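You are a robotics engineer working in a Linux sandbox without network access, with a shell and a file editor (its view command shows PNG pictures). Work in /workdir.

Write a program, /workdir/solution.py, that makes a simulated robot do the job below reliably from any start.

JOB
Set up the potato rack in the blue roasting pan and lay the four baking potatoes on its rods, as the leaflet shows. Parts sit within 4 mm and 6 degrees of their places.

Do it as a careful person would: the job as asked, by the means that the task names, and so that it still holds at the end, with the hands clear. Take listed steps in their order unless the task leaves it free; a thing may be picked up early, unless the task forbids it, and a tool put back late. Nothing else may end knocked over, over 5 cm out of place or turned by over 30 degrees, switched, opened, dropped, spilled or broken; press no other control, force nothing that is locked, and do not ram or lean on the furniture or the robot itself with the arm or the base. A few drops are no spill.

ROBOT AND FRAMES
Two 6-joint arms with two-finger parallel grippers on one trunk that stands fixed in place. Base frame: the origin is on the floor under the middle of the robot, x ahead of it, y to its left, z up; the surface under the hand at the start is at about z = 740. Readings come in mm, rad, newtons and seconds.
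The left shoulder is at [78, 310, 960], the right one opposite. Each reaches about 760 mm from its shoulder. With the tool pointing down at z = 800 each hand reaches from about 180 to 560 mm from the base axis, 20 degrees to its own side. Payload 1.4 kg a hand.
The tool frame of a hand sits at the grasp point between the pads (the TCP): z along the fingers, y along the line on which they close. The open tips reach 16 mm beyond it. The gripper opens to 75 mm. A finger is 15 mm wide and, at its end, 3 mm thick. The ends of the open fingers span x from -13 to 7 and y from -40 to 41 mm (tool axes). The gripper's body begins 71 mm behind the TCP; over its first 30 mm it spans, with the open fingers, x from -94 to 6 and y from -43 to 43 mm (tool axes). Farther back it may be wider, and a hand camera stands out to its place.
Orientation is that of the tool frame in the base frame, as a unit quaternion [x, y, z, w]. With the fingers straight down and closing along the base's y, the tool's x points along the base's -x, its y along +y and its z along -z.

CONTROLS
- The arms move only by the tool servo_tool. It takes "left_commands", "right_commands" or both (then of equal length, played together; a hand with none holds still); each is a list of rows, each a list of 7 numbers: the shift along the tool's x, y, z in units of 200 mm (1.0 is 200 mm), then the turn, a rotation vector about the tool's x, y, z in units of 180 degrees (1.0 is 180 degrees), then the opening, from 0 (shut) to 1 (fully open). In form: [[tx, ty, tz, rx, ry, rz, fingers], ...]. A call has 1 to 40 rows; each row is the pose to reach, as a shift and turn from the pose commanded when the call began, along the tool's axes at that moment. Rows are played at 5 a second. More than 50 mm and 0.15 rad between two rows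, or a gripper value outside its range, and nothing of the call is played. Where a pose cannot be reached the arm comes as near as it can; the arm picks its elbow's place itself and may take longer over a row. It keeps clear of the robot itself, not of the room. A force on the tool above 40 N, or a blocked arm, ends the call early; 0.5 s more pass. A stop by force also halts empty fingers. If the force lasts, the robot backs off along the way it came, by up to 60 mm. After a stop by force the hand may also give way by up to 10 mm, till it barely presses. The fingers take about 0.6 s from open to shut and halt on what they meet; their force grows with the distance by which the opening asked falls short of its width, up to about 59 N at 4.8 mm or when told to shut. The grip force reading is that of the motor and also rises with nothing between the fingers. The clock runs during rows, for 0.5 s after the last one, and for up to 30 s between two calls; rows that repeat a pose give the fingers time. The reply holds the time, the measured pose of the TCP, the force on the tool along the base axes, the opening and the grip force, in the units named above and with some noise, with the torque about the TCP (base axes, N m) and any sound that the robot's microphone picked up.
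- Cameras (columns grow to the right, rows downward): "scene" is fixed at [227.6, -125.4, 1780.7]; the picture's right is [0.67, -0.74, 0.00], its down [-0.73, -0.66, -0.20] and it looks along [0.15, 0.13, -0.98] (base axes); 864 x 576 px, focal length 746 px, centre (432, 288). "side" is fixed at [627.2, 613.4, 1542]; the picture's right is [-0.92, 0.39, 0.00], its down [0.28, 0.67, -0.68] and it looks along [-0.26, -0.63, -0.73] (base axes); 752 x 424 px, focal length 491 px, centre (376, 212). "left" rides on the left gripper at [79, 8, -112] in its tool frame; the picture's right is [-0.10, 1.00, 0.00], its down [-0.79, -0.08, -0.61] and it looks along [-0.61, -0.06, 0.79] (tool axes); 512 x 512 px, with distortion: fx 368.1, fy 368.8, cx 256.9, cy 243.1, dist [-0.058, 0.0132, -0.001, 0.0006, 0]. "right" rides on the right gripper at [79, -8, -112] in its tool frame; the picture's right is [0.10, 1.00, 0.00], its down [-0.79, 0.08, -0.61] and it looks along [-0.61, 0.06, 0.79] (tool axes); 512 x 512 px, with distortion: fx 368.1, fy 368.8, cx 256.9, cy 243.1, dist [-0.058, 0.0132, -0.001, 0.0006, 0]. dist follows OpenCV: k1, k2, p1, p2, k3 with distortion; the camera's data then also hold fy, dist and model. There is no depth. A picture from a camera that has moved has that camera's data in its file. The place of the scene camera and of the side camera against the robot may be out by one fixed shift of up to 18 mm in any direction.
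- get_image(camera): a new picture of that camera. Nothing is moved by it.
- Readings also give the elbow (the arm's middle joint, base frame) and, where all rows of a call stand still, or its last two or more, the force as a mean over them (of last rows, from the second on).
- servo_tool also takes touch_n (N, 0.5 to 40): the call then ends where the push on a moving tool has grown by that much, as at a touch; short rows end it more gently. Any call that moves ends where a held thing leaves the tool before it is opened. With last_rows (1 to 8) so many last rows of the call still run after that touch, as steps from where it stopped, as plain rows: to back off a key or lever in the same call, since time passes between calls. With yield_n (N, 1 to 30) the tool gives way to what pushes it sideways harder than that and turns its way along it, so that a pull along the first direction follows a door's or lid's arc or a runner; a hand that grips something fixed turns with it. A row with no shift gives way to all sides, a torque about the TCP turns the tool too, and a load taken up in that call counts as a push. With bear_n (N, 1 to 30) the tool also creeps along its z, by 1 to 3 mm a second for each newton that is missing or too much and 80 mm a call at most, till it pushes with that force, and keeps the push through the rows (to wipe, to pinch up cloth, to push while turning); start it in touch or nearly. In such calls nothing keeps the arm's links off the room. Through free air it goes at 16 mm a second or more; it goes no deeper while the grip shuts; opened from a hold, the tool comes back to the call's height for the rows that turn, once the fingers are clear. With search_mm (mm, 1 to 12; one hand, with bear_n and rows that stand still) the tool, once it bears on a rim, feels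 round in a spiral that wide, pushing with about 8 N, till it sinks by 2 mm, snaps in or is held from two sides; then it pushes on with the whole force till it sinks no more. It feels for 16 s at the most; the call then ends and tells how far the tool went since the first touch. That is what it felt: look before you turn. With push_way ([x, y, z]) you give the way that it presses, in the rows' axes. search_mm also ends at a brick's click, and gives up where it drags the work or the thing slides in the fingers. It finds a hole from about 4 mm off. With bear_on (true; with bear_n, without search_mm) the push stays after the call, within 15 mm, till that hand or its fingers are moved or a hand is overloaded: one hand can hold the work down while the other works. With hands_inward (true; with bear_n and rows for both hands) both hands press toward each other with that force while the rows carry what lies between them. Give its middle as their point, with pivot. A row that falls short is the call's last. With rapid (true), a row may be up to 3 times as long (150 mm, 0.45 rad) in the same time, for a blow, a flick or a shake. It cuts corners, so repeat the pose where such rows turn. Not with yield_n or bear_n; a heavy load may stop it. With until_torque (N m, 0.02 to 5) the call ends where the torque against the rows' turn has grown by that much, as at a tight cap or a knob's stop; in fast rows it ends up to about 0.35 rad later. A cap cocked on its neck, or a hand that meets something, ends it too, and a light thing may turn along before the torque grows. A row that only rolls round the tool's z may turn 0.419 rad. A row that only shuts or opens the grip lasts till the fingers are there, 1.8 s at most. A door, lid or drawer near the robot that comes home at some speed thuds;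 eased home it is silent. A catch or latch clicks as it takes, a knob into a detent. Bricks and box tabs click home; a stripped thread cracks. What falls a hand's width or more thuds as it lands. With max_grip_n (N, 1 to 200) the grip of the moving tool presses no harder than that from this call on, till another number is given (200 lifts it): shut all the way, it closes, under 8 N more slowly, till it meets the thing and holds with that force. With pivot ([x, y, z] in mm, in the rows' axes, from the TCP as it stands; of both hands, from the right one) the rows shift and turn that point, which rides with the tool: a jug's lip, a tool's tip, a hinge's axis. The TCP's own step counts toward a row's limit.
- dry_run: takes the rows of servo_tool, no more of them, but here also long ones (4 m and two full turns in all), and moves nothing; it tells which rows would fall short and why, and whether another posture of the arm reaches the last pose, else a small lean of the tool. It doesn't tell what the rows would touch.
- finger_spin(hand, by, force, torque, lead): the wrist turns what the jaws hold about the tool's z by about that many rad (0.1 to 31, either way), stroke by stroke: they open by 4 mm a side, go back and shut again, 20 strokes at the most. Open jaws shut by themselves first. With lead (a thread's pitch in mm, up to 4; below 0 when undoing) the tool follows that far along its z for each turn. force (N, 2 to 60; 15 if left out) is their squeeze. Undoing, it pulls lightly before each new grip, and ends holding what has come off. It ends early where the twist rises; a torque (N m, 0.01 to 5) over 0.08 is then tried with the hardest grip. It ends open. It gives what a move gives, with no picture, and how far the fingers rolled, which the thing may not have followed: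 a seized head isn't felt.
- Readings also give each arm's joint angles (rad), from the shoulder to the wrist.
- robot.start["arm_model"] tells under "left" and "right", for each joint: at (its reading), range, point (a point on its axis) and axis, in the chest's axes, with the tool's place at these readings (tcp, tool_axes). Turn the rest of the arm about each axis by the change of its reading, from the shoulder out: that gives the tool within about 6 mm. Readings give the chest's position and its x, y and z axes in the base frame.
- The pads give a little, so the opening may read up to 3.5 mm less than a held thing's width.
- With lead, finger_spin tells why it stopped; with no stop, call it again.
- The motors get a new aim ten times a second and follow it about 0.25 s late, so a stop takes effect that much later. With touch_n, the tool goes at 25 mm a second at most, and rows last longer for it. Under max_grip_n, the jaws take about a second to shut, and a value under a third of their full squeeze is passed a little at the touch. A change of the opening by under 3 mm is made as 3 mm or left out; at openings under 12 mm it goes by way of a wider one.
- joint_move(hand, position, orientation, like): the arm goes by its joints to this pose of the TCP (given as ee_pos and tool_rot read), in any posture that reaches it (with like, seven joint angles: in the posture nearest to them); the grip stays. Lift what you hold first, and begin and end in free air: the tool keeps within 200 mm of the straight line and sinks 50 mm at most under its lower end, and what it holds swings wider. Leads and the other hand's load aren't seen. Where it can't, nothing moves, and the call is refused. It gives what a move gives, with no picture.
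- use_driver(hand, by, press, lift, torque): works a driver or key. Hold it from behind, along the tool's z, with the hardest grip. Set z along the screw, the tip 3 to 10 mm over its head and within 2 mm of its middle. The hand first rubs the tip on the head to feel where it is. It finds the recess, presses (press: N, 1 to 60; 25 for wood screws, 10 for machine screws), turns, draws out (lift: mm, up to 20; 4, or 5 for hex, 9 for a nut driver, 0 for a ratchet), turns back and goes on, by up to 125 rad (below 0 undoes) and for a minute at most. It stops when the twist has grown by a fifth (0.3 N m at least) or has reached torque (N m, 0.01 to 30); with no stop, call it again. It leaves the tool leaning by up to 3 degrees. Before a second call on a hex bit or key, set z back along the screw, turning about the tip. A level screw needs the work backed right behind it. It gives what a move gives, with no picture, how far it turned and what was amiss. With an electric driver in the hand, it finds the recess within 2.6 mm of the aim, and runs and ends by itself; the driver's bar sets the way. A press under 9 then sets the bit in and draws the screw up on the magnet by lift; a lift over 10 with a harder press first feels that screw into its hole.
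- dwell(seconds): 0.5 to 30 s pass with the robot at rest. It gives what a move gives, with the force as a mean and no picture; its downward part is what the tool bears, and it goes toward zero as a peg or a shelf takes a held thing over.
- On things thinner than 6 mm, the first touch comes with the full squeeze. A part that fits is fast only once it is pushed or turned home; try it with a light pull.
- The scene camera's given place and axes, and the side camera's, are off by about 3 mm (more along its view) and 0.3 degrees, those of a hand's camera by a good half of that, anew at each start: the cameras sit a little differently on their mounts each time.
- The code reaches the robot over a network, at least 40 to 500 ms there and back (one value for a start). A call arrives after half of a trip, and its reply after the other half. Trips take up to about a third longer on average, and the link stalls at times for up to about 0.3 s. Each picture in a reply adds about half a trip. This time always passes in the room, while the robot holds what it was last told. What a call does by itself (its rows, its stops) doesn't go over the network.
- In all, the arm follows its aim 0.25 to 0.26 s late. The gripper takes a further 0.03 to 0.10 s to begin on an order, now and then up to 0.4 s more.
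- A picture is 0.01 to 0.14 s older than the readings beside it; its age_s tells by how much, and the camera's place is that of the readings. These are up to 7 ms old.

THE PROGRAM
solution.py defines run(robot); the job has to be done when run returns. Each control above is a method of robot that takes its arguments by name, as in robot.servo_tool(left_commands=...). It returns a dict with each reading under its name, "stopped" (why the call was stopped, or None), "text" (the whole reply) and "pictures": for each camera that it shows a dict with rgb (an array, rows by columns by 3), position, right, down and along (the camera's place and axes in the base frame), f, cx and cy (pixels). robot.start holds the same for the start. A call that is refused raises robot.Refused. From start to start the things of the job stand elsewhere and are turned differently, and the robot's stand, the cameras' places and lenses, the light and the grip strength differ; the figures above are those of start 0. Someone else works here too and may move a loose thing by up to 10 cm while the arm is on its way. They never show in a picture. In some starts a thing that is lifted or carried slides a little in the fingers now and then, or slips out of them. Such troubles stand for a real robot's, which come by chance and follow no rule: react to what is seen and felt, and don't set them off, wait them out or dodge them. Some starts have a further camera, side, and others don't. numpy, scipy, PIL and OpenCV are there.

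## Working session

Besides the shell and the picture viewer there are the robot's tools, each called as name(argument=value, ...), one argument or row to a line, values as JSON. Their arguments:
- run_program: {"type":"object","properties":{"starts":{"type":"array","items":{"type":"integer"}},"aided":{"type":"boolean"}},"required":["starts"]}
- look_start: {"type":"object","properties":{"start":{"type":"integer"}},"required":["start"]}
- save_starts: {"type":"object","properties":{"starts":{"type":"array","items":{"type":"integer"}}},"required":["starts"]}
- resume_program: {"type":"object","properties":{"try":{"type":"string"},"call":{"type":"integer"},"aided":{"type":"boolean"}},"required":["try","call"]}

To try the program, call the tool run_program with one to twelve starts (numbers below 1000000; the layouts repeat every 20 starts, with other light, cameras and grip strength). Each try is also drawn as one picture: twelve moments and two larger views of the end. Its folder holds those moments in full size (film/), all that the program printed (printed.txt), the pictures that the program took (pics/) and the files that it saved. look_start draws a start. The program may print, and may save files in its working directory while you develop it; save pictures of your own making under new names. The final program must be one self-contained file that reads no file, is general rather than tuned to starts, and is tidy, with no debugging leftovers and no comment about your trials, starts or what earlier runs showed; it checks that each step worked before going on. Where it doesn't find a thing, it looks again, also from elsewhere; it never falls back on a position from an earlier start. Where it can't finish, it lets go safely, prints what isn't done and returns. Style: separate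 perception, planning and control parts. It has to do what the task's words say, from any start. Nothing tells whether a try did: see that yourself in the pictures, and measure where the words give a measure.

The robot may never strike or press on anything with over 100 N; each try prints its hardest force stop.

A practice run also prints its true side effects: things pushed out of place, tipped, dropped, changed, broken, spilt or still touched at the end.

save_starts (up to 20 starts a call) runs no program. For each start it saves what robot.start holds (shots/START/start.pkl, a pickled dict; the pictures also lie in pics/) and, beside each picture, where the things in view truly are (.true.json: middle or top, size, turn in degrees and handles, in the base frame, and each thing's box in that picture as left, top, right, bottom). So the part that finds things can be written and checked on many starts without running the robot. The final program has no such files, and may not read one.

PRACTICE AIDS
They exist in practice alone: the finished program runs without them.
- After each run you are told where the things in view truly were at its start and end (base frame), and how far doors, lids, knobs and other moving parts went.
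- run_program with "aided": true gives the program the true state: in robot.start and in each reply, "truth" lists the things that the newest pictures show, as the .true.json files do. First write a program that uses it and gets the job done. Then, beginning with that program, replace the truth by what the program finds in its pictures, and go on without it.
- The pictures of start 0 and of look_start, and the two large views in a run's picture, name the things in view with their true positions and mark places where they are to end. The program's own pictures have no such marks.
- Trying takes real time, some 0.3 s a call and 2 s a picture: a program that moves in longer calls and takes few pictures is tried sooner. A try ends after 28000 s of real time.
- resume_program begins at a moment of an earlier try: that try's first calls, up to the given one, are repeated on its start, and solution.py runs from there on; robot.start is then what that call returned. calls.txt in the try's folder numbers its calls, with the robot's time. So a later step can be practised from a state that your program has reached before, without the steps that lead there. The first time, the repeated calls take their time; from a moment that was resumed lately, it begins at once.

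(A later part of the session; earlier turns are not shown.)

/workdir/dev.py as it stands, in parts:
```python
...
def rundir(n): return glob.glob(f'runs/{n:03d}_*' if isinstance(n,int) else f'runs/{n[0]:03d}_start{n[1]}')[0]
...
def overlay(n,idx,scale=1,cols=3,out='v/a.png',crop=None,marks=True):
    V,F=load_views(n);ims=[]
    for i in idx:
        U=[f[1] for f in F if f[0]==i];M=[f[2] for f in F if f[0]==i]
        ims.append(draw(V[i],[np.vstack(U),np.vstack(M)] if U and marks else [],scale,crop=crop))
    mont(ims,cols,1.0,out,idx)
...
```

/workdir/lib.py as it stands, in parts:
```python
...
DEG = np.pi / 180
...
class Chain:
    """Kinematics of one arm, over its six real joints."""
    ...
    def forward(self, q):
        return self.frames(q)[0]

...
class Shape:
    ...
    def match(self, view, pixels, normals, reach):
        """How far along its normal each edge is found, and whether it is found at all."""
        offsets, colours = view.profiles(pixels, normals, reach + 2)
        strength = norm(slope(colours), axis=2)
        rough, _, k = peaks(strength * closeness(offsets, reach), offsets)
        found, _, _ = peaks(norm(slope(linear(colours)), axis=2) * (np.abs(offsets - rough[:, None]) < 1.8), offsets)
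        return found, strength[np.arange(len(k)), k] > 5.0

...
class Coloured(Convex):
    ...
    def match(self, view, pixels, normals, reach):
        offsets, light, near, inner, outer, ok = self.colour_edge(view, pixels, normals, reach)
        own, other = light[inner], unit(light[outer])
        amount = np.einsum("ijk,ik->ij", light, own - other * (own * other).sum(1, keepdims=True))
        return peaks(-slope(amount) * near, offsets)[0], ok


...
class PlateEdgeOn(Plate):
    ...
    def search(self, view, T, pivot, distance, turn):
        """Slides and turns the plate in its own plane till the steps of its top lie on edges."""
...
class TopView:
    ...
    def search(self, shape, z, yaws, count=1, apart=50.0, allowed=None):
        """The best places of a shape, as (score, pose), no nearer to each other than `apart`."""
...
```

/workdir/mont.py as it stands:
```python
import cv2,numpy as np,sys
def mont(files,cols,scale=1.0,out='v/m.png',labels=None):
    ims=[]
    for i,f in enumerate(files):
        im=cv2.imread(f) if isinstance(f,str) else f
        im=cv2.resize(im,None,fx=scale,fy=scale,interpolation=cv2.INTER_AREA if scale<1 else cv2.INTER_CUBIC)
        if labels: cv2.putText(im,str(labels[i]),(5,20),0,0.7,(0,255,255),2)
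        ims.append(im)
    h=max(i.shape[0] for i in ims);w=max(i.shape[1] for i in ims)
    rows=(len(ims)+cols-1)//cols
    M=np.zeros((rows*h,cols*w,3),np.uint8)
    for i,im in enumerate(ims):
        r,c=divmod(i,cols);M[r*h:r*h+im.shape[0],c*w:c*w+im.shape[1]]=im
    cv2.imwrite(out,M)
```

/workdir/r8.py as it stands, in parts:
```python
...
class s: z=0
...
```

```bash
cd /workdir && for s in 47 48 49; do grep -E "^(MOVE|laid|TROUBLE)" runs/026_start$s/log.txt | cut -c1-150 | sed 's/  */ /g'; echo; done
```

```text
MOVE right 1 (38, 52) pitch 38 roll 0 cost 0.7
laid 65 (38, 52) [0.05 3.04 0.34] [1.63 1.04 0.13] True ('TRUE', [-0.5, -0.3, 0.0], 1, 2)
MOVE left 2 (-38, 52) pitch 32 roll 0 cost 0.5
laid 73 (-38, 52) [1.94 5.1 0.72] [-0.34 -0.16 0.25] True ('TRUE', [-0.6, -1.6, 1.0], 2, 3)
MOVE right 2 (38, -52) pitch 25 roll 0 cost 0.3
laid 82 (38, 52) [0.44 2.54 0.43] [ 1.66 0.64 -0.14] True ('TRUE', [-0.5, -0.3, 0.0], 1, 2)
laid 82 (38, -52) [0.59 3.54 1.15] [ 1.59 0.61 -0.58] True ('TRUE', [-0.3, 0.5, 1.0], 3, 2)
MOVE left 3 (-38, -52) pitch 44 roll 0 cost 1.7
laid 91 (-38, -52) [2.59 4.21 0.8 ] [ 0.18 -0.75 -0.32] True ('TRUE', [-1.4, -0.9, 1.0], 1, 3)
MOVE left 0 (-38, 52) pitch 50 roll 0 cost 1.4
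laid 100 (-38, 52) [1. 3.39 1.08] [-0.65 -1.36 0.18] True ('TRUE', [-0.6, -1.6, 0.0], 2, 3)
laid 100 (-38, -52) [2. 4.1 1.08] [-0.35 -0.74 -0.55] True ('TRUE', [-1.4, -0.9, 1.0], 1, 3)
laid 101 (-38, 52) [1.81 4.59 1.65] [ 0.14 -1.01 -0.63] True ('TRUE', [-0.6, -1.6, 0.0], 2, 3)
laid 101 (-38, -52) [1.73 4.12 0.91] [-0.18 -0.9 -0.73] True ('TRUE', [-1.4, -0.9, 1.0], 1, 3)
laid 102 (38, 52) [-0.55 1.91 1.21] [1.02 3.37 1.71] False ('TRUE', [-0.5, -0.3, 0.0], 2, 2)
laid 102 (38, -52) [-0.14 3.53 1.12] [0.27 1.7 1.01] True ('TRUE', [-0.3, 0.5, 1.0], 3, 2)
TROUBLE the potatoes 0 not on the rods, 1 lying askew 103
laid 103 (-38, 52) [1.82 5.11 2.17] [ 0.36 -0.89 -1.08] True ('TRUE', [-0.6, -1.6, 0.0], 2, 3)
laid 103 (-38, -52) [2.11 4.22 0.99] [-0.28 -0.87 -0.8 ] True ('TRUE', [-1.4, -0.9, 1.0], 1, 3)
laid 104 (38, -52) [0.22 3.61 1.01] [ 1.22 0.36 -0.8 ] True ('TRUE', [-0.3, 0.5, 1.0], 3, 2)
laid 104 (38, 52) [0.03 2.62 0.35] [0.97 0.02 0.35] True ('TRUE', [-0.5, -0.3, 0.0], 2, 2)

MOVE left 2 (38, -52) pitch 38 roll 0 cost 1.2
laid 66 (38, -52) [-0.95 0.48 2.65] [ 0.69 -2.15 0.99] True ('TRUE', [0.0, -2.0, 1.0], 3, 1)
MOVE left 3 (38, 52) pitch 32 roll 0 cost 0.5
laid 82 (38, -52) [-0.59 0.48 2.52] [ 0.61 -2.01 0.81] True ('TRUE', [0.0, -2.0, 1.0], 3, 1)
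laid 82 (38, 52) [-0.22 3.15 0.06] [ 1.89 0.43 -0.57] True ('TRUE', [0.0, 1.0, 1.0], 1, 1)
MOVE left 0 (-38, -52) pitch 44 roll 0 cost 0.7
laid 111 (-38, -52) [ 3.58 5.37 -1.72] [ 1.28 -2.51 -1.84] True ('TRUE', [-1.0, -1.0, 0.0], -1, 4)
MOVE left 1 (-38, 52) pitch 32 roll 0 cost 0.1
laid 148 (-38, -52) [ 3.37 5.17 -1.78] [ 0.79 -1.99 -1.75] True ('TRUE', [-1.0, -1.0, 0.0], -1, 4)
laid 148 (-38, 52) [3.81 5.79 1.28] [ 1.42 -2.06 -0.75] True ('TRUE', [0.0, -1.0, 0.0], 1, 5)
laid 149 (-38, -52) [ 3.18 5.25 -1.73] [ 0.75 -1.96 -1.7 ] True ('TRUE', [-1.0, -1.0, 0.0], -1, 4)
laid 149 (-38, 52) [3.87 6.12 1.39] [ 1.75 -1.91 -1.11] False ('TRUE', [0.0, -1.0, 0.0], 1, 5)
laid 150 (38, -52) [-1.51 0.32 2.36] [-0.78 -4.98 2.46] False ('TRUE', [0.0, -2.0, 0.0], 3, 1)
laid 150 (38, 52) [-0.73 0.17 0.58] [ 0.16 -2.02 1.38] True ('TRUE', [0.0, 0.0, 0.0], 1, 2)
MOVE left 1 (-38, 52) pitch 25 roll 0 cost 0.0
laid 170 (-38, -52) [ 3.42 5.16 -1.97] [ 0.82 -1.9 -1.69] True ('TRUE', [-1.0, -1.0, 0.0], -1, 4)
laid 170 (-38, 52) [2.94 4.86 3.15] [ 1.07 0.14 -0.47] False ('TRUE', [0.0, 1.0, 0.0], 3, 4)
MOVE left 1 (-38, 52) pitch 25 roll 0 cost 0.0
laid 189 (-38, -52) [ 3.72 5.34 -1.95] [ 0.92 -2. -1.66] True ('TRUE', [-1.0, -1.0, 0.0], -1, 5)
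laid 189 (-38, 52) [4.22 5.43 1.95] [ 1.82 0.01 -0.68] False ('TRUE', [0.0, 1.0, 0.0], 2, 5)
MOVE left 1 (-38, 52) pitch 25 roll 0 cost 0.0
laid 208 (-38, -52) [ 3.76 5.33 -2.23] [ 0.94 -1.92 -1.6 ] True ('TRUE', [-1.0, -1.0, 0.0], -1, 5)
laid 208 (-38, 52) [4.01 5.27 2.06] [ 1.84 -0.14 -0.83] False ('TRUE', [0.0, 1.0, 0.0], 2, 5)
MOVE left 1 (-38, 52) pitch 25 roll 0 cost 0.0
laid 218 (-38, -52) [ 3.66 5.36 -2.33] [ 0.86 -2. -1.64] True ('TRUE', [-1.0, -1.0, 0.0], -1, 5)
laid 218 (-38, 52) [4.05 5.19 2.73] [ 1.89 -0.56 -0.76] False ('TRUE', [0.0, 0.0, 0.0], 3, 5)
MOVE left 1 (-38, 52) pitch 25 roll 0 cost 0.0
laid 243 (-38, -52) [ 3.71 5.49 -2.53] [ 0.96 -2.01 -1.69] True ('TRUE', [-1.0, -1.0, 0.0], -2, 5)
laid 243 (-38, 52) [4.21 5.21 2.55] [ 2.03 -0.67 -0.66] False ('TRUE', [1.0, 0.0, 1.0], 3, 5)
MOVE left 1 (-38, 52) pitch 25 roll 0 cost 0.0
laid 255 (-38, -52) [ 3.74 5.36 -2.6 ] [ 0.99 -1.98 -1.71] True ('TRUE', [-1.0, -1.0, 0.0], -2, 5)
laid 255 (-38, 52) [3.32 5.2 1.87] [ 1.28 0.46 -0.58] True ('TRUE', [0.0, 1.0, 0.0], 2, 4)
laid 256 (-38, -52) [ 3.83 5.34 -2.62] [ 0.94 -1.94 -1.62] True ('TRUE', [-1.0, -1.0, 0.0], -2, 5)
laid 256 (-38, 52) [3.31 5.39 1.91] [ 1.68 0.63 -1.11] True ('TRUE', [0.0, 1.0, 0.0], 2, 4)
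laid 257 (38, -52) [-1.67 0.58 2.42] [-1.3 -4.49 3.2 ] False ('TRUE', [0.0, -2.0, 0.0], 3, 1)
laid 257 (38, 52) [-1.03 0.01 0.95] [-0.29 -2.07 1.77] True ('TRUE', [0.0, -1.0, 0.0], 1, 2)
TROUBLE the potatoes 0 not on the rods, 1 lying askew 258
laid 258 (-38, 52) [3.39 5.55 2.1 ] [ 1.84 0.82 -1.42] True ('TRUE', [0.0, 1.0, 0.0], 2, 4)
laid 258 (-38, -52) [ 3.68 5.43 -2.63] [ 0.93 -1.88 -1.74] True ('TRUE', [-1.0, -1.0, 0.0], -2, 5)
laid 259 (38, 52) [-1.01 0.04 0.89] [-0.3 -1.96 1.75] True ('TRUE', [0.0, -1.0, 0.0], 1, 2)
laid 259 (38, -52) [-1.57 0.74 2.38] [-1.79 -4.18 3.52] False ('TRUE', [0.0, -2.0, 0.0], 3, 1)
TROUBLE the potatoes 0 not on the rods, 1 lying askew 260
laid 260 (-38, 52) [3.39 5.58 2.14] [ 1.89 0.83 -1.53] True ('TRUE', [0.0, 1.0, 0.0], 2, 4)
laid 260 (-38, -52) [ 3.89 5.37 -2.58] [ 0.89 -1.91 -1.64] True ('TRUE', [-1.0, -1.0, 0.0], -2, 5)
laid 261 (38, 52) [-0.96 0.15 0.97] [-0.3 -1.85 1.66] True ('TRUE', [0.0, -1.0, 0.0], 1, 2)
laid 261 (38, -52) [-1.22 0.51 2.55] [-2.37 -3.7 3.8 ] False ('TRUE', [0.0, -2.0, 0.0], 3, 1)
TROUBLE the potatoes 0 not on the rods, 1 lying askew 262
laid 262 (-38, 52) [3.28 5.64 2.1 ] [ 1.98 0.76 -1.51] True ('TRUE', [0.0, 1.0, 0.0], 2, 4)
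laid 262 (-38, -52) [ 3.77 5.46 -2.59] [ 0.93 -1.95 -1.64] True ('TRUE', [-1.0, -1.0, 0.0], -2, 5)
laid 263 (38, 52) [-1.09 -0.37 1.06] [ 0.97 -0.89 -0.08] True ('TRUE', [0.0, -1.0, 0.0], 1, 2)
laid 263 (38, -52) [-1.49 0.32 2.93] [-1.11 -1.82 1.83] True ('TRUE', [0.0, -2.0, 0.0], 3, 1)

MOVE left 1 (38, -52) pitch 38 roll 0 cost 1.4
laid 64 (38, -52) [-0.71 0.86 1.5 ] [0.67 0.1 0.94] True ('TRUE', [1.0, 0.0, 1.0], 1, 0)
MOVE left 3 (38, 52) pitch 25 roll 0 cost 0.7
laid 72 (38, -52) [-0.32 0.87 1.33] [0.62 0.09 0.8 ] True ('TRUE', [1.0, 0.0, 1.0], 1, 0)
laid 72 (38, 52) [0.27 3.35 1.86] [ 0.96 -1.29 0.03] True ('TRUE', [0.0, -1.0, 1.0], 2, 3)
MOVE left 2 (-38, -52) pitch 38 roll 0 cost 0.3
laid 101 (-38, -52) [3.49 4.36 1.68] [ 1.26 0.07 -1.16] True ('TRUE', [1.0, 2.0, 0.0], 3, 3)
MOVE left 0 (-38, 52) pitch 32 roll 0 cost 0.1
laid 112 (-38, 52) [1.11 5.34 2.11] [ 0.06 -0.54 -0.76] True ('TRUE', [0.0, 1.0, 0.0], 2, 3)
laid 112 (-38, -52) [3.2 4.09 1.87] [ 0.7 0.72 -1.11] True ('TRUE', [0.0, 2.0, 0.0], 3, 3)
laid 113 (-38, 52) [1.32 5.82 2.57] [ 0.09 -0.48 -0.78] True ('TRUE', [0.0, 1.0, 0.0], 2, 3)
laid 113 (-38, -52) [2.98 4.1 1.94] [ 0.54 0.75 -1.08] True ('TRUE', [0.0, 2.0, 0.0], 3, 3)
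laid 114 (38, -52) [-1.48 -0.03 1.51] [ 0.27 -3.06 1.88] False ('TRUE', [1.0, 0.0, 1.0], 1, 1)
laid 114 (38, 52) [-0.36 2.76 2.42] [-0.78 -2.51 1.97] True ('TRUE', [0.0, -1.0, 1.0], 2, 3)
TROUBLE the potatoes 0 not on the rods, 1 lying askew 115
laid 115 (-38, 52) [1.37 6.01 2.6 ] [ 0.12 -0.51 -0.64] True ('TRUE', [0.0, 1.0, 0.0], 2, 3)
laid 115 (-38, -52) [3.33 4.13 1.8 ] [ 0.6 0.59 -1.05] True ('TRUE', [0.0, 2.0, 0.0], 3, 3)
laid 116 (38, -52) [-0.98 -0.03 1.33] [-0.78 -1.08 1.79] True ('TRUE', [1.0, 0.0, 1.0], 1, 1)
laid 116 (38, 52) [-0.35 3.14 2.41] [-0.22 -1.83 1.14] True ('TRUE', [0.0, -1.0, 1.0], 2, 3)
```

```bash
cd /workdir && cat > k1.py <<'E'
import sys,glob,re,numpy as np
np.set_printoptions(precision=1,suppress=True,linewidth=200)
arr=lambda s:np.array(s.split(),float)
for r in sys.argv[1:]:
  for f in sorted(glob.glob('runs/%03d_*/log.txt'%int(r))):
    mv=None
    for l in open(f):
        if l.startswith('MOVE '): mv=re.match(r'MOVE (\w+) (\d) \((.*?)\) pitch (\d+) roll (-?\d+)',l).groups();sunk=None;n=0
        elif l.startswith('sunk') and mv: sunk=arr(re.search(r'\[(.*?)\]',l).group(1));n+=1
        elif l.startswith('settled'): st=arr(re.search(r'\[(.*?)\]',l).group(1));tr=l.split("'TRUE',")[1].strip()[:-1] if 'TRUE' in l else '';print(f[14:16],mv[0][0],mv[1],'%8s'%mv[2],mv[3],mv[4],n,'sunk',sunk[1:],'set',st[1:],tr)
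E
python3 k1.py 25 26 | sed 's/  */ /g'
```

```text
41 l 2 38, 52 38 0 2 sunk [ 0.2 -0.6 -0.8 -0.2 -0.3] set [ 0.5 -1.4 2.5 4.3 0.3] [-1.0, 2.0, 0.0], 3, 3
41 l 2 38, 52 38 0 1 sunk [-0.6 0.6 -0. 0.2 0.4] set [-0.2 -0.5 2.2 4.5 1.1] [-1.0, -1.0, 0.0], 3, 3
41 l 1 -38, 52 44 0 5 sunk [ 1.4 0.6 -0.2 1.7 -0.2] set [ 0.6 -1.1 2.2 4.3 0.3] [-1.0, 1.0, 0.0], 1, 4
41 r 1 38, -52 44 0 1 sunk [ 0.1 2.1 -0.9 0.3 0.1] set [-0.6 0.5 3.3 3.5 0.5] [0.0, 2.0, 0.0], 2, 3
41 l 3 -38, -52 38 0 1 sunk [-0.4 -0.1 -0.1 -0.3 0.3] set [-0.2 -2.1 2.4 5. 1.1] [0.0, 0.0, 0.0], 3, 3
41 r 3 -38, -52 32 0 4 sunk [ 0.1 2. -0.2 -0.2 0.2] set [ 0.4 -1.2 -0.4 -0.1 1.3] [2.0, -1.0, 0.0], 2, 2
41 l 0 -38, 52 44 0 1 sunk [-0.4 0.1 -0.2 -0. 1.1] set [-0.7 -0.9 -0.9 -0.1 1.5] [-2.0, 0.0, 0.0], 3, 2
42 l 0 38, -52 44 0 3 sunk [ 0.6 0. -0.1 0.3 0.1] set [ 0.1 -0.3 0.2 5.5 0.7] [-0.1, -1.3, 1.0], 2, 3
42 l 2 38, 52 32 0 1 sunk [-0.7 0.4 1.1 -0.2 0.6] set [-0.6 0. 1.1 2.6 1.7] [0.1, -2.3, 1.0], 2, 1
42 r 1 -38, -52 44 0 1 sunk [-0.7 1.7 -2.1 1.3 0. ] set [-1.2 0.2 0.4 0.5 1.2] [-0.1, 0.3, 0.0], 2, 2
42 l 3 -38, 52 38 0 3 sunk [ 0.9 2.5 -0.4 1.1 -0.3] set [ 0.4 0.8 4.2 2.6 -0.5] [0.1, -0.7, 0.0], 1, 5
43 l 2 38, -52 38 0 1 sunk [-0.7 1.8 -0.7 0.1 -0.1] set [-0.2 -1.4 1.4 4.8 1. ] [-1.0, 0.0, 0.0], 2, 3
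43 l 3 38, 52 32 0 2 sunk [-0.9 1.7 -0.7 0.8 0.4] set [-0.6 -0.2 1.7 5.3 1.3] [-1.0, 0.0, 0.0], 2, 3
43 l 1 -38, -52 32 0 1 sunk [ 0.7 1.7 0.6 -0.3 0.1] set [-0.3 -0.2 2. 3.1 0.8] [-2.0, 1.0, 1.0], 2, 3
43 l 0 -38, 52 25 0 1 sunk [-0.2 0. 0.3 0.1 -0. ] set [-0.6 0.1 1.3 4.1 0.7] [-1.0, 0.0, 1.0], 2, 3
44 r 1 38, 52 44 0 2 sunk [-0.9 1.9 -0.2 1. -0.1] set [-0.3 1.4 0.9 0.4 0.9] [-0.7, 0.0, 1.0], 1, 1
44 l 2 -38, 52 32 0 1 sunk [-0.8 1.5 -0.1 0.1 0.2] set [0.2 0.1 0.9 2.3 1. ] [-0.7, -1.0, 1.0], 2, 0
44 r 2 38, -52 32 0 3 sunk [-0.4 1.4 0.2 -0.1 -0.5] set [-0.4 0.8 1.5 3.5 0.2] [-0.2, -0.1, 1.0], 1, 3
44 l 3 -38, -52 38 0 3 sunk [-1. 1.2 -0.2 0.4 -0.1] set [-1.3 -1.6 -0.8 0.7 0.6] [0.8, -3.0, 0.0], 2, 2
44 r 3 -38, -52 25 0 1 sunk [-0.5 0.9 -0.1 0.7 -0.1] set [-0.3 0.1 0.7 2.3 0.6] [-0.3, -1.1, 0.0], 2, 0
44 l 0 -38, 52 38 0 3 sunk [ 0.5 0.9 -0.6 0.1 0.8] set [ 0.1 -0.4 3. 4.3 1.6] [-0.7, -1.0, 1.0], 3, 4
44 r 0 -38, 52 32 0 3 sunk [ 0.9 3.5 -0. 0.1 -0.2] set [ 0.3 -0.7 0.9 6. 0.6] [-0.6, -4.0, 0.0], 2, 3
44 r 0 -38, 52 25 0 1 sunk [-0.9 -0.1 0.1 -0.5 0.1] set [-0.4 -1.6 0.5 5.9 1.1] [-1.6, -4.0, 0.0], 3, 3
44 l 0 -38, 52 32 0 2 sunk [-0. 0.3 -0.5 0. -0.4] set [-0.1 -0.8 2.7 4.3 1.2] [0.2, 0.1, 0.0], 3, 4
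46 l 2 38, -52 38 0 1 sunk [-0.4 1.5 -0.7 0. -0.8] set [-0.5 0.6 1.1 5. 0. ] [-1.8, -0.3, 1.0], 1, 3
46 l 3 38, 52 32 0 1 sunk [-0.6 1.2 -0.1 1.5 0.3] set [-0.7 0.2 1.4 3. 1. ] [-1.2, -1.3, 1.0], 1, 1
46 l 0 -38, -52 38 0 1 sunk [ 0.9 0.3 0.4 -0.1 0.1] set [0. 0. 2.7 2.1 0.7] [-1.9, -0.6, 1.0], 2, 4
46 r 0 -38, -52 25 0 2 sunk [ 0.6 2. -0.1 -0.1 0.2] set [-0.1 -0.5 3. 4.2 1.2] [-0.8, 1.3, 0.0], 2, 4
46 l 1 -38, 52 25 0 1 sunk [-0.8 -0.1 0.4 0.1 -0.1] set [-0.9 0.5 1.1 3.9 0.6] [-2.2, 0.4, 0.0], 2, 3
46 l 3 38, 52 38 0 1 sunk [-0.8 3.3 -1.9 1.1 -0.5] set [-1.2 1.2 0.3 4.6 0.1] [-0.1, 0.7, 0.0], 0, 0
46 l 3 38, 52 44 0 2 sunk [ 0.2 2.2 -0.5 0.7 0. ] set [-0.8 2.2 2.9 9.3 1.1] [-1.1, 0.7, 0.0], 1, 4
46 l 3 38, 52 32 0 2 sunk [-1. 0.3 -0.2 -0. -0.5] set [-0.5 -0.6 0.6 1.1 0.1] [-0.2, -2.3, 0.0], 1, 2
47 r 1 38, 52 38 0 2 sunk [-0.8 0.8 0.1 -0.1 0.2] set [-0.1 0.3 1.5 1.2 1.3] [-0.5, -0.3, 0.0], 1, 2
47 l 2 -38, 52 32 0 1 sunk [ 0.1 1.1 -0.2 0.4 -0.2] set [-0.2 1.2 1.6 5.2 0.8] [-0.6, -1.6, 1.0], 2, 3
47 r 2 38, -52 25 0 2 sunk [-0.8 2.2 -0.3 0.1 0.4] set [-0.2 0.6 0.3 3.2 1.3] [-0.3, 0.5, 1.0], 3, 2
47 l 3 -38, -52 44 0 1 sunk [-0.7 1.6 -0.2 0.7 0. ] set [-0.4 0.4 1.6 5.9 0.4] [-1.4, -0.9, 1.0], 1, 3
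47 l 0 -38, 52 50 0 1 sunk [ 0.2 2.3 -0.4 -1.7 -0.2] set [-0.7 1.5 2.1 1.2 0.6] [-0.6, -1.6, 0.0], 2, 3
48 l 2 38, -52 38 0 1 sunk [ 0.5 0.8 0.8 -0.2 0.4] set [-0.5 1.1 -0.6 1.3 1.4] [0.0, -2.0, 1.0], 3, 1
48 l 3 38, 52 32 0 2 sunk [-0.8 2.9 0.5 -0.3 0.1] set [-1.1 0.7 0.1 4.4 0.1] [0.0, 1.0, 1.0], 1, 1
48 l 0 -38, -52 44 0 5 sunk [ 0.1 1.3 -0.2 0.4 -0.8] set [ 0.2 -2.3 2.5 3.8 -1.6] [-1.0, -1.0, 0.0], -1, 4
48 l 1 -38, 52 32 0 5 sunk [0.6 2. 0.1 0.1 0.5] set [ 1.2 0.1 3.5 3.8 -0.3] [0.0, -1.0, 0.0], 1, 5
48 l 1 -38, 52 25 0 3 sunk [ 0.1 1. -0.6 0.5 0.6] set [1.2 0.7 3. 3.5 2.1] [0.0, 1.0, 0.0], 3, 4
48 l 1 -38, 52 25 0 2 sunk [ 1. 0.8 -1.1 0.6 -0.1] set [1.6 0. 4.2 4.2 1. ] [0.0, 1.0, 0.0], 2, 5
48 l 1 -38, 52 25 0 2 sunk [ 0.1 0.6 -0.1 0.7 0. ] set [ 1.3 -0.3 3.7 3.9 1.1] [0.0, 1.0, 0.0], 2, 5
48 l 1 -38, 52 25 0 1 sunk [ 0.9 1.1 -0.4 -0.6 0.8] set [ 1.4 -0.1 3.8 3.7 1.5] [0.0, 0.0, 0.0], 3, 5
48 l 1 -38, 52 25 0 3 sunk [ 0.9 1.2 0.1 -0.2 0.9] set [1.8 0.1 4.3 3.8 1.5] [1.0, 0.0, 1.0], 3, 5
48 l 1 -38, 52 25 0 2 sunk [ 0.8 1.9 -0.3 0.5 0.2] set [1.6 0.6 3.3 4. 1. ] [0.0, 1.0, 0.0], 2, 4
49 l 1 38, -52 38 0 1 sunk [-0.8 1.2 -0.2 -0. -0.1] set [-0.8 1.2 0.2 2.1 0.1] [1.0, 0.0, 1.0], 1, 0
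49 l 3 38, 52 25 0 1 sunk [-0.5 1.5 -0. -0. 0. ] set [-0.9 0.7 1.1 4.7 1. ] [0.0, -1.0, 1.0], 2, 3
49 l 2 -38, -52 38 0 5 sunk [ 0. -0.5 -0.6 -0. 0.5] set [ 0.3 -1.7 1.3 2.5 1.2] [1.0, 2.0, 0.0], 3, 3
49 l 0 -38, 52 32 0 1 sunk [ 0.1 1.2 -0.4 -0.1 0.1] set [-0. -1.1 1. 3.9 0.4] [0.0, 1.0, 0.0], 2, 3
51 r 0 38, 52 50 0 1 sunk [-0.3 0.7 0.5 0.8 0.3] set [-0.3 -0.1 2.1 2.3 1.4] [-1.1, 3.0, 0.0], 2, 3
51 l 2 -38, 52 32 0 1 sunk [-0.6 1.9 -0.3 0.3 0.4] set [0.1 0.3 2.1 4.7 1.3] [-1.5, 1.6, 0.0], 2, 3
51 r 2 38, -52 32 0 1 sunk [ 0.1 1.6 0.5 -0.3 0.7] set [ 0.2 -0.3 1.3 2.6 1. ] [-0.3, 0.5, 0.0], 3, 3
51 l 3 -38, -52 44 0 1 sunk [-0.6 -0.1 0.5 0.3 1. ] set [ 0.9 -0.7 1.8 4.7 1.5] [-0.8, -0.8, 0.0], 3, 3
51 l 1 -38, 52 38 0 1 sunk [ 0.6 1.6 1. -1.1 -0. ] set [-0.6 0.7 2.5 3.3 0.7] [-0.7, -1.4, 0.0], 3, 3
51 r 3 -38, -52 25 0 1 sunk [-0.7 1.3 -0.5 -0. 0.5] set [0. 0.5 0.9 2.8 1.6] [-0.8, -0.8, 0.0], 2, 2
```

```bash
cd /workdir && grep -v "^   fit" runs/026_start44/log.txt | grep -B4 -A3 TROUBLE | cut -c1-140 | sed 's/  */ /g'
```

```text
potato 128 True [ 1.12 -0.08 2.13 0.3 2.88 0.08]
potato 129 True [-0.38 -0.08 -1.23 -0.17 -1.4 0.09]
rack seen 129 34 0.44 [-0.18 3.06 0.24 -0.01 0. 0.08]
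potato 130 False [ 59.08 -1.63 100.9 0.49 -3.25 0.17]
TROUBLE the potatoes the potato isn't where the fingers took it 131
potato 131 True [-1.07 0.21 -0.96 -1.75 1.04 3.53]
rack seen 131 21 0.33 [ 0.12 1.6 0.45 0.03 -0.02 0.27]
potato 132 False [61.6 -4.62 97.24 -1.8 -1.93 2.83]
TROUBLE the potatoes the potato isn't where the fingers took it 133
potato 133 True [ 0.39 -0.29 0.53 -2.71 3.51 1.11]
rack seen 133 30 0.51 [0.74 0.25 1.01 0.03 0.04 0.37]
potato 134 True [-1.72 1.01 -3.54 -0.96 -3.28 -1.87]
--
potato 143 True [-3.02 -1.51 1.54 -0.42 0.31 -1.59]
potato 144 True [ 0.16 -0.83 0.4 0.09 -0.08 0.09]
potato 145 True [0.55 0.01 1.74 1.27 2.84 0.03]
potato 146 False [-53.68 -12.96 -86.56 -5.88 6.19 -0.43]
TROUBLE the potatoes the potato isn't where the fingers took it 147
potato 147 False [-58.08 -7.8 -76.95 -4.6 7.29 0.09]
TROUBLE the potatoes the potato isn't where the fingers took it 148
potato 148 True [-0.23 0.38 -1.48 -0.13 -1.41 -0.56]
rack seen 148 21 0.53 [ 1.01 -0. 1.39 0. 0. -0.12]
potato 149 True [-0.85 -0.45 -1.3 -0.56 -1.01 0.69]
```

```bash
cd /workdir && grep -E "fit \[(130|146)\]" runs/026_start44/log.txt | cut -c1-110 | sed 's/  */ /g' | head -24; python3 - <<'E'
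from dev import *
overlay((26,44),[129,130,132,145,146,147],1,3,'v/a.png',marks=False)
E
```

```text
 fit [130] Skin 53 0.3 [-0.59 -0.02 0.96 -0.15 1.65 -0.08]
 fit [130] Skin 53 0.3 [-0.61 -0. 0.93 -0.16 1.61 -0.1 ]
 fit [130] Skin 53 0.3 [-0.58 -0.01 1.01 -0.12 1.7 -0.07]
 fit [130] Skin 52 0.29 [-0.64 -0.03 0.88 -0.16 1.58 -0.04]
 fit [130] Skin 50 0.29 [-0.63 0.04 1.01 0.09 1.8 -0.15]
 fit [130] Skin 51 0.29 [-0.64 -0.03 0.85 -0.17 1.53 -0.05]
 fit [130] Skin 49 0.28 [-0.72 -0.19 0.76 -0.23 1.47 0.26]
 fit [130] Skin 46 0.26 [-0.28 -0.06 1.41 -0.54 1.9 -0. ]
 fit [130] Masked 37 0.43 [-0. 0. 0. 0. -0. 0.]
 fit [146] Skin 56 0.32 [ 0.13 0.24 0.04 0.02 -0. -0.25]
 fit [146] Skin 24 0.23 [-0. -0. -0. -0. 0. -0.]
 fit [146] Skin 58 0.33 [ 0.01 0.3 -0.19 0.02 -0.19 -0.37]
 fit [146] Skin 28 0.27 [ 0. 0. -0. -0. 0. -0.]
 fit [146] Skin 55 0.31 [ 0.1 0.28 0. -0. -0.02 -0.35]
 fit [146] Skin 26 0.25 [ 0. -0. -0. 0. 0. -0.]
 fit [146] Skin 59 0.33 [-0.11 0.31 -0.42 -0.09 -0.37 -0.44]
 fit [146] Skin 29 0.28 [ 0. 0. -0. -0. 0. -0.]
 fit [146] Skin 50 0.29 [ 0.41 -0.18 0.75 0.12 0.59 0.63]
 fit [146] Skin 51 0.29 [0.28 0.03 0.47 0.04 0.34 0.03]
 fit [146] Skin 51 0.29 [ 0. -0.4 0.12 -0.2 0.2 0.87]
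 fit [146] Skin 37 0.21 [ 0.75 0.64 0.89 -0.48 -0.23 -1.4 ]
 fit [146] Masked 31 0.41 [-0. -0. 0. 0. -0. -0.]
```

View /workdir/v/a.png

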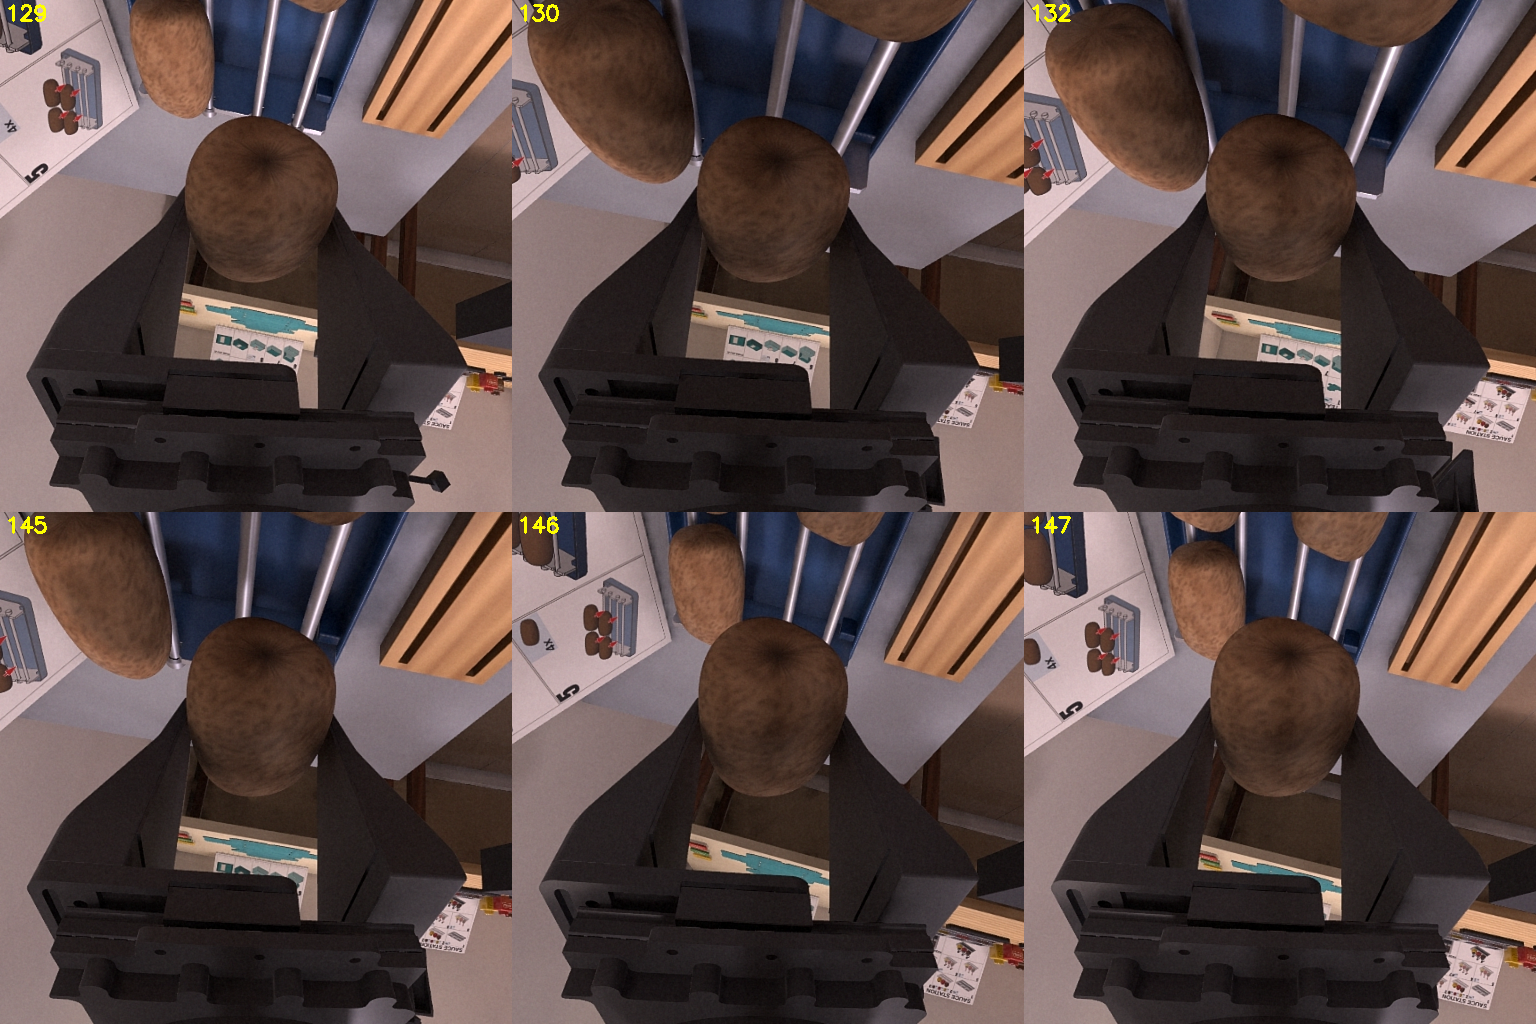

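```bash
cd /workdir && grep -v "^   fit" runs/026_start48/log.txt | awk '/^MOVE left 1/{c++} c==1' | grep -v "^potato\|^rack" | head -14 | cut -c1-120 | sed 's/  */ /g'; grep -v "^   fit" runs/026_start48/log.txt | awk '/^MOVE left 1/{c++} c==1' | sed -n 5,40p | cut -c1-120 | sed 's/  */ /g'
```

```text
MOVE left 1 (-38, 52) pitch 32 roll 0 cost 0.1
aligned 5 60 [-0.02 -0.07 -1. 0.55 -0.15 0.44]
sunk [ 0.88 2.89 2.3 -0.04 -0.02 -0.43]
aligned 5 61 [-0.05 -0.45 1.86 0.29 -0.15 -0.19]
sunk [ 1.01 3.5 1.93 0.49 -0.12 0.23]
aligned 5 61 [-0.15 0.43 -0.73 0.47 -0.41 -0.07]
sunk [1.18 3.04 3.8 0.54 0.05 0.11]
aligned 5 61 [-0.06 -0.34 -1.22 0.22 -0.33 -0.09]
sunk [0.48 1.85 2.27 0.14 0.2 0.11]
aligned 5 62 [-0.33 -0.69 -1.66 0.35 -0.24 -0.51]
sunk [0.2 0.62 2.03 0.08 0.09 0.5 ]
settled [ 1.74 1.24 0.08 3.47 3.75 -0.33] ('TRUE', [0.0, -1.0, 0.0], 1, 5)
laid 148 (-38, -52) [ 3.37 5.17 -1.78] [ 0.79 -1.99 -1.75] True ('TRUE', [-1.0, -1.0, 0.0], -1, 4)
laid 148 (-38, 52) [3.81 5.79 1.28] [ 1.42 -2.06 -0.75] True ('TRUE', [0.0, -1.0, 0.0], 1, 5)
potato 115 True [ 0.59 0.04 -0. 0.23 -0.49 0.05]
rack seen 115 188 0.9 [-1.3 -0.24 -0.64 -0.06 -0.16 -0.12]
potato 116 True [ 0.13 0.02 -0.1 -0.04 0.03 0.09]
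rack seen 116 48 0.62 [-0.57 0.05 2.28 0.01 0.02 -0.18]
potato 117 True [-0.13 0.14 0.14 -0.04 -0.06 0.19]
rack seen 117 214 0.82 [ 0.47 0.06 -1.93 -0.03 0.04 0.18]
potato 118 True [ 0.05 0.04 0.16 -0.03 -0.24 0.06]
rack seen 118 216 0.82 [-0.37 -0.01 0.28 -0. 0.02 0.05]
potato 119 True [-0.03 0. 0.05 0.09 0. 0.02]
rack seen 119 220 0.83 [ 0.48 -0.03 0.44 0.04 -0.01 -0.04]
potato 120 True [-0.08 -0.06 -0.05 -0.09 0.12 -0.09]
rack seen 120 210 0.81 [-0.59 -0.02 0. 0.01 0.03 0.01]
potato 121 True [-0.02 0.09 -0.03 0.02 0.06 0.13]
rack seen 121 211 0.8 [ 0.42 -0.09 -0.14 0.01 -0.02 -0.01]
potato 122 True [ 0.02 0.02 -0. 0.02 -0. 0.02]
rack seen 122 215 0.82 [-0.41 0.13 -0.62 -0.02 0.03 0.02]
aligned 5 60 [-0.02 -0.07 -1. 0.55 -0.15 0.44]
sunk [ 0.88 2.89 2.3 -0.04 -0.02 -0.43]
potato 123 True [ 0.1 -0.01 0.02 -0.04 -0.06 0.03]
rack seen 123 210 0.84 [ 0.93 -0.33 1.32 0.06 -0.13 -0.01]
potato 124 True [-0.09 0. -0.1 0.1 0.19 -0.03]
rack seen 124 216 0.82 [-0.36 0.06 0.23 -0.04 -0.01 -0.02]
potato 125 True [-0.08 0. 0.13 -0.03 -0.09 0.02]
rack seen 125 217 0.83 [-0.38 0.11 -0.68 -0.04 0.06 0.02]
potato 126 True [ 0.04 -0.01 0.03 -0.02 -0.06 -0.01]
rack seen 126 209 0.81 [ 0.37 -0.1 0.07 0.04 -0.01 -0.03]
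potato 127 True [ 0.04 0.02 -0.12 -0.06 0.16 0.05]
rack seen 127 215 0.82 [-0.14 -0.06 -0.25 -0.03 0.08 -0. ]
potato 128 True [ 0.03 -0.01 -0. 0.06 -0.04 -0.03]
rack seen 128 218 0.83 [-0.04 -0.04 0.3 -0.01 -0.04 -0.04]
aligned 5 61 [-0.05 -0.45 1.86 0.29 -0.15 -0.19]
sunk [ 1.01 3.5 1.93 0.49 -0.12 0.23]
potato 129 True [ 0.05 0.05 0.03 -0.03 -0.03 0.1 ]
rack seen 129 213 0.81 [ 0.28 -0.12 0.72 0.02 -0.02 0.02]
potato 130 True [-0.18 -0.08 0.03 0.03 0.1 -0.12]
rack seen 130 209 0.81 [-0.22 0.08 -0.67 -0.04 -0.03 0.01]
```

```bash
cd /workdir && python3 - <<'E'
from dev import *
M,F=pickle.load(open(rundir((26,48))+'/moves.pkl','rb'))
st=pickle.load(open('shots/0/start.pkl','rb'));ch=Chain(st,'left')
idx=[k for k,f in enumerate(F) if f['hand']=='left' and abs(f['a1'][2]/DEG-60.5)<2.5]
runs=np.split(idx,np.flatnonzero(np.diff(idx)>1)+1);r=max(runs,key=len)
for k in r[:26]:
    f=F[k];print(k,f['n'],'want',(f['goal']-f['a0'])/DEG,'got',(f['a1']-f['a0'])/DEG,'aim-r',((f['aim']-f['r1'])/DEG).round(1),'dxyz',(ch.forward(f['a1'])-ch.forward(f['a0']))[:3,3].round(1))
E
```

```text
231 16 want [ 10.25   2.04 -19.92  44.19 -41.8  -77.07] got [ 10.14   2.31 -20.17  43.68 -41.29 -77.23] aim-r [ 0.3 -0.1 -0.6  0.1 -0.9 -0.3] dxyz [ -62.4 -162.6   53. ]
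232 4 want [  6.95   0.91   3.35 -11.4    0.73   7.87] got [  6.89   0.9    3.3  -10.9    0.55   7.86] aim-r [ 0.3  0.2  0.3 -1.2 -0.   0.3] dxyz [  2.5 -62.3 -19. ]
233 3 want [-0.08  2.78  0.24  0.02  0.1  -0.47] got [-0.07  2.46  0.69 -0.37  0.   -0.5 ] aim-r [-0.2  0.5 -0.2 -0.2 -0.  -0.4] dxyz [ -6.2   2.7 -24.1]
234 1 want [0.   0.42 0.   0.   0.   0.26] got [ 0.    0.45  0.23 -0.16  0.    0.46] aim-r [ 0.   0.2 -0.6 -0.3 -0.4  0.1] dxyz [-1.9  0.5 -4.8]
235 1 want [ 0.   -0.22  0.    0.38  0.   -0.48] got [ 0.   -0.2  -0.33  0.53  0.   -0.69] aim-r [ 0.  -1.7 -0.  -0.2 -0.4 -0.3] dxyz [0.5 0.  3. ]
236 1 want [0.   0.   0.   0.   0.   0.72] got [ 0.    0.    0.   -0.31  0.    0.82] aim-r [ 0.  -0.7 -0.4 -0.2 -0.5  0.2] dxyz [ 0.6 -0.4  0.1]
237 1 want [ 0.    0.    0.    0.48  0.   -0.63] got [ 0.   -0.06 -0.28  0.87  0.   -0.64] aim-r [ 0.  -0.6 -0.  -0.5 -0.5 -0.4] dxyz [-1.5  0.6  1.4]
238 1 want [ 0.    0.33  0.    0.    0.   -0.46] got [ 0.    0.08  0.12 -0.48  0.   -0.58] aim-r [ 0.1  0.5 -0.5 -0.1 -0.4 -0.3] dxyz [ 1.6 -0.3 -1.1]
239 1 want [0.   0.21 0.   0.   0.   1.31] got [ 0.    0.34  0.02 -0.06  0.    1.04] aim-r [ 0.1  0.2 -0.4 -0.6 -0.5  0.6] dxyz [-1.5  0.2 -2.9]
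240 1 want [0.  0.  0.  0.  0.  0.4] got [ 0.    0.   -0.06 -0.22  0.    0.46] aim-r [ 0.1 -0.6 -0.2 -0.5 -0.5  0.3] dxyz [ 0.8 -0.4  0.4]
241 1 want [ 0.    0.    0.    0.81  0.   -1.01] got [ 0.   -0.18  0.    0.93  0.   -1.06] aim-r [ 0.1 -0.3 -0.4 -0.4 -0.5 -0.3] dxyz [-2.5  1.1  1.1]
242 1 want [0.   0.   0.   0.   0.   0.81] got [ 0.   -0.08  0.03 -0.09  0.    0.92] aim-r [ 0.2 -0.4 -0.4 -0.6 -0.5  0.3] dxyz [-0.3 -0.1  0.6]
243 1 want [ 0.    0.    0.67  0.    0.   -1.04] got [ 0.   -0.06  0.36 -0.01  0.   -0.94] aim-r [ 0.1 -0.4  0.4 -0.6 -0.5 -0.5] dxyz [-0.8  0.5 -1.2]
244 1 want [0.   0.2  0.   0.   0.   0.79] got [ 0.    0.12  0.01 -0.06  0.    0.93] aim-r [ 0.1  0.4 -0.3 -0.7 -0.5  0.2] dxyz [-0.8 -0.  -1. ]
245 1 want [ 0.    0.    0.    0.69  0.   -1.19] got [ 0.   -0.12  0.13  0.72 -0.09 -1.15] aim-r [ 0.2 -0.4 -0.4 -0.3 -0.4 -0.5] dxyz [-2.5  0.8  0.2]
246 1 want [ 0.    0.    0.    0.    0.24 -0.46] got [ 0.    0.   -0.04 -0.03  0.15 -0.51] aim-r [ 0.1 -0.7 -0.1 -0.6 -0.  -0.4] dxyz [0.8 0.3 0.1]
247 4 want [0.   0.85 0.   0.   0.   0.  ] got [ 0.    0.73 -0.11 -0.41  0.   -0.  ] aim-r [ 0.   0.4 -0.1 -0.3 -0.4 -0.1] dxyz [ 0.5 -0.1 -5.5]
248 3 want [0.  0.2 0.  0.  0.  0. ] got [ 0.    0.28 -0.51  0.42  0.   -0.  ] aim-r [ 0.1  0.2  0.3 -1.2 -0.4 -0.1] dxyz [ 0.1 -0.  -0.2]
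249 1 want [ 0.02 -1.92  2.37 -1.69  0.09  0.5 ] got [ 0.   -1.54  2.43 -1.85  0.01  0.59] aim-r [ 0.1 -2.   0.2 -1.  -0.   0.2] dxyz [-1.3  0.3  2.3]
250 1 want [ 0.   -0.31  0.    0.    0.    0.93] got [ 0.   -0.29  0.41 -0.02  0.    0.76] aim-r [ 0.1 -1.7 -0.7 -0.6 -0.4  0.4] dxyz [-1.8  0.4  0.6]
251 1 want [ 0.   -0.25  0.    0.    0.   -0.95] got [ 0.   -0.28 -0.    0.    0.   -1.05] aim-r [ 0.1 -1.7 -0.2 -0.8 -0.5 -0.3] dxyz [ 1.5 -0.2  2.4]
252 1 want [0.   0.   0.   0.39 0.   0.  ] got [0.   0.   0.15 0.26 0.   0.  ] aim-r [ 0.1 -0.6 -0.5 -0.1 -0.4  0.1] dxyz [-1.8  0.5 -0.8]
253 1 want [0.   0.27 0.   0.   0.   0.78] got [ 0.    0.07  0.29 -0.04  0.    0.87] aim-r [ 0.2  0.4 -0.6 -0.5 -0.4  0.2] dxyz [-2.1  0.4 -1.9]
254 1 want [ 0.    0.    0.    0.    0.   -0.82] got [ 0.    0.   -0.06  0.   -0.   -0.75] aim-r [ 0.1 -0.7 -0.1 -0.7 -0.4 -0.5] dxyz [ 0.9 -0.1  0.3]
255 1 want [0.   0.   0.   0.   0.   0.76] got [ 0.   -0.11  0.48 -0.31  0.    0.87] aim-r [ 0.1 -0.5 -0.8 -0.3 -0.4  0.2] dxyz [-1.5  0.2 -1.2]
256 1 want [ 0.    0.    0.    0.45  0.   -0.94] got [ 0.   -0.11  0.38  0.    0.   -0.82] aim-r [ 0.1 -0.5 -0.7  0.3 -0.4 -0.6] dxyz [-1.   0.5 -0.9]
```

```bash
cd /workdir && cat > k2.py <<'E'
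from dev import *
import sys
P=[[] for _ in range(6)];N=np.zeros(6);S=np.zeros(6)
for d in sorted(glob.glob('runs/%03d_*/moves.pkl'%int(sys.argv[1]))):
    M,F=pickle.load(open(d,'rb'));last={}
    for f in F:
        if f['n']>1: last={};continue
        want=(f['goal']-f['a0'])/DEG;got=(f['r1']-f['r0'])/DEG
        for j in range(6):
            if abs(want[j])<0.04:
                N[j]+=1;S[j]+=abs(got[j])>0.1
                if j in last: P[j].append((last[j],got[j],f['r0'][2]/DEG))
                last[j]=got[j]
for j in range(6):
    p=np.array(P[j]);o=[]
    for lo,hi in ((0,50),(50,200)):
        q=p[(p[:,2]>lo)&(p[:,2]<=hi)];o.append('n %d rms %.2f slope %.2f'%(len(q),q[:,1].std(),(q[:,0]@q[:,1])/(q[:,0]@q[:,0]+1e-9)))
    print(j,int(N[j]),'slip share %.2f'%(S[j]/N[j]),o)
E
python3 k2.py 26
```

```text
0 592 slip share 0.13 ['n 18 rms 0.05 slope 0.51', 'n 431 rms 0.05 slope 0.31']
1 447 slip share 0.33 ['n 13 rms 0.17 slope 0.57', 'n 316 rms 0.14 slope 0.36']
2 558 slip share 0.53 ['n 21 rms 0.29 slope 0.35', 'n 390 rms 0.26 slope -0.05']
3 407 slip share 0.58 ['n 15 rms 0.26 slope -0.09', 'n 285 rms 0.21 slope 0.14']
4 438 slip share 0.07 ['n 11 rms 0.03 slope 0.03', 'n 319 rms 0.04 slope 0.12']
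5 206 slip share 0.20 ['n 4 rms 0.03 slope -0.61', 'n 101 rms 0.05 slope -0.17']
```

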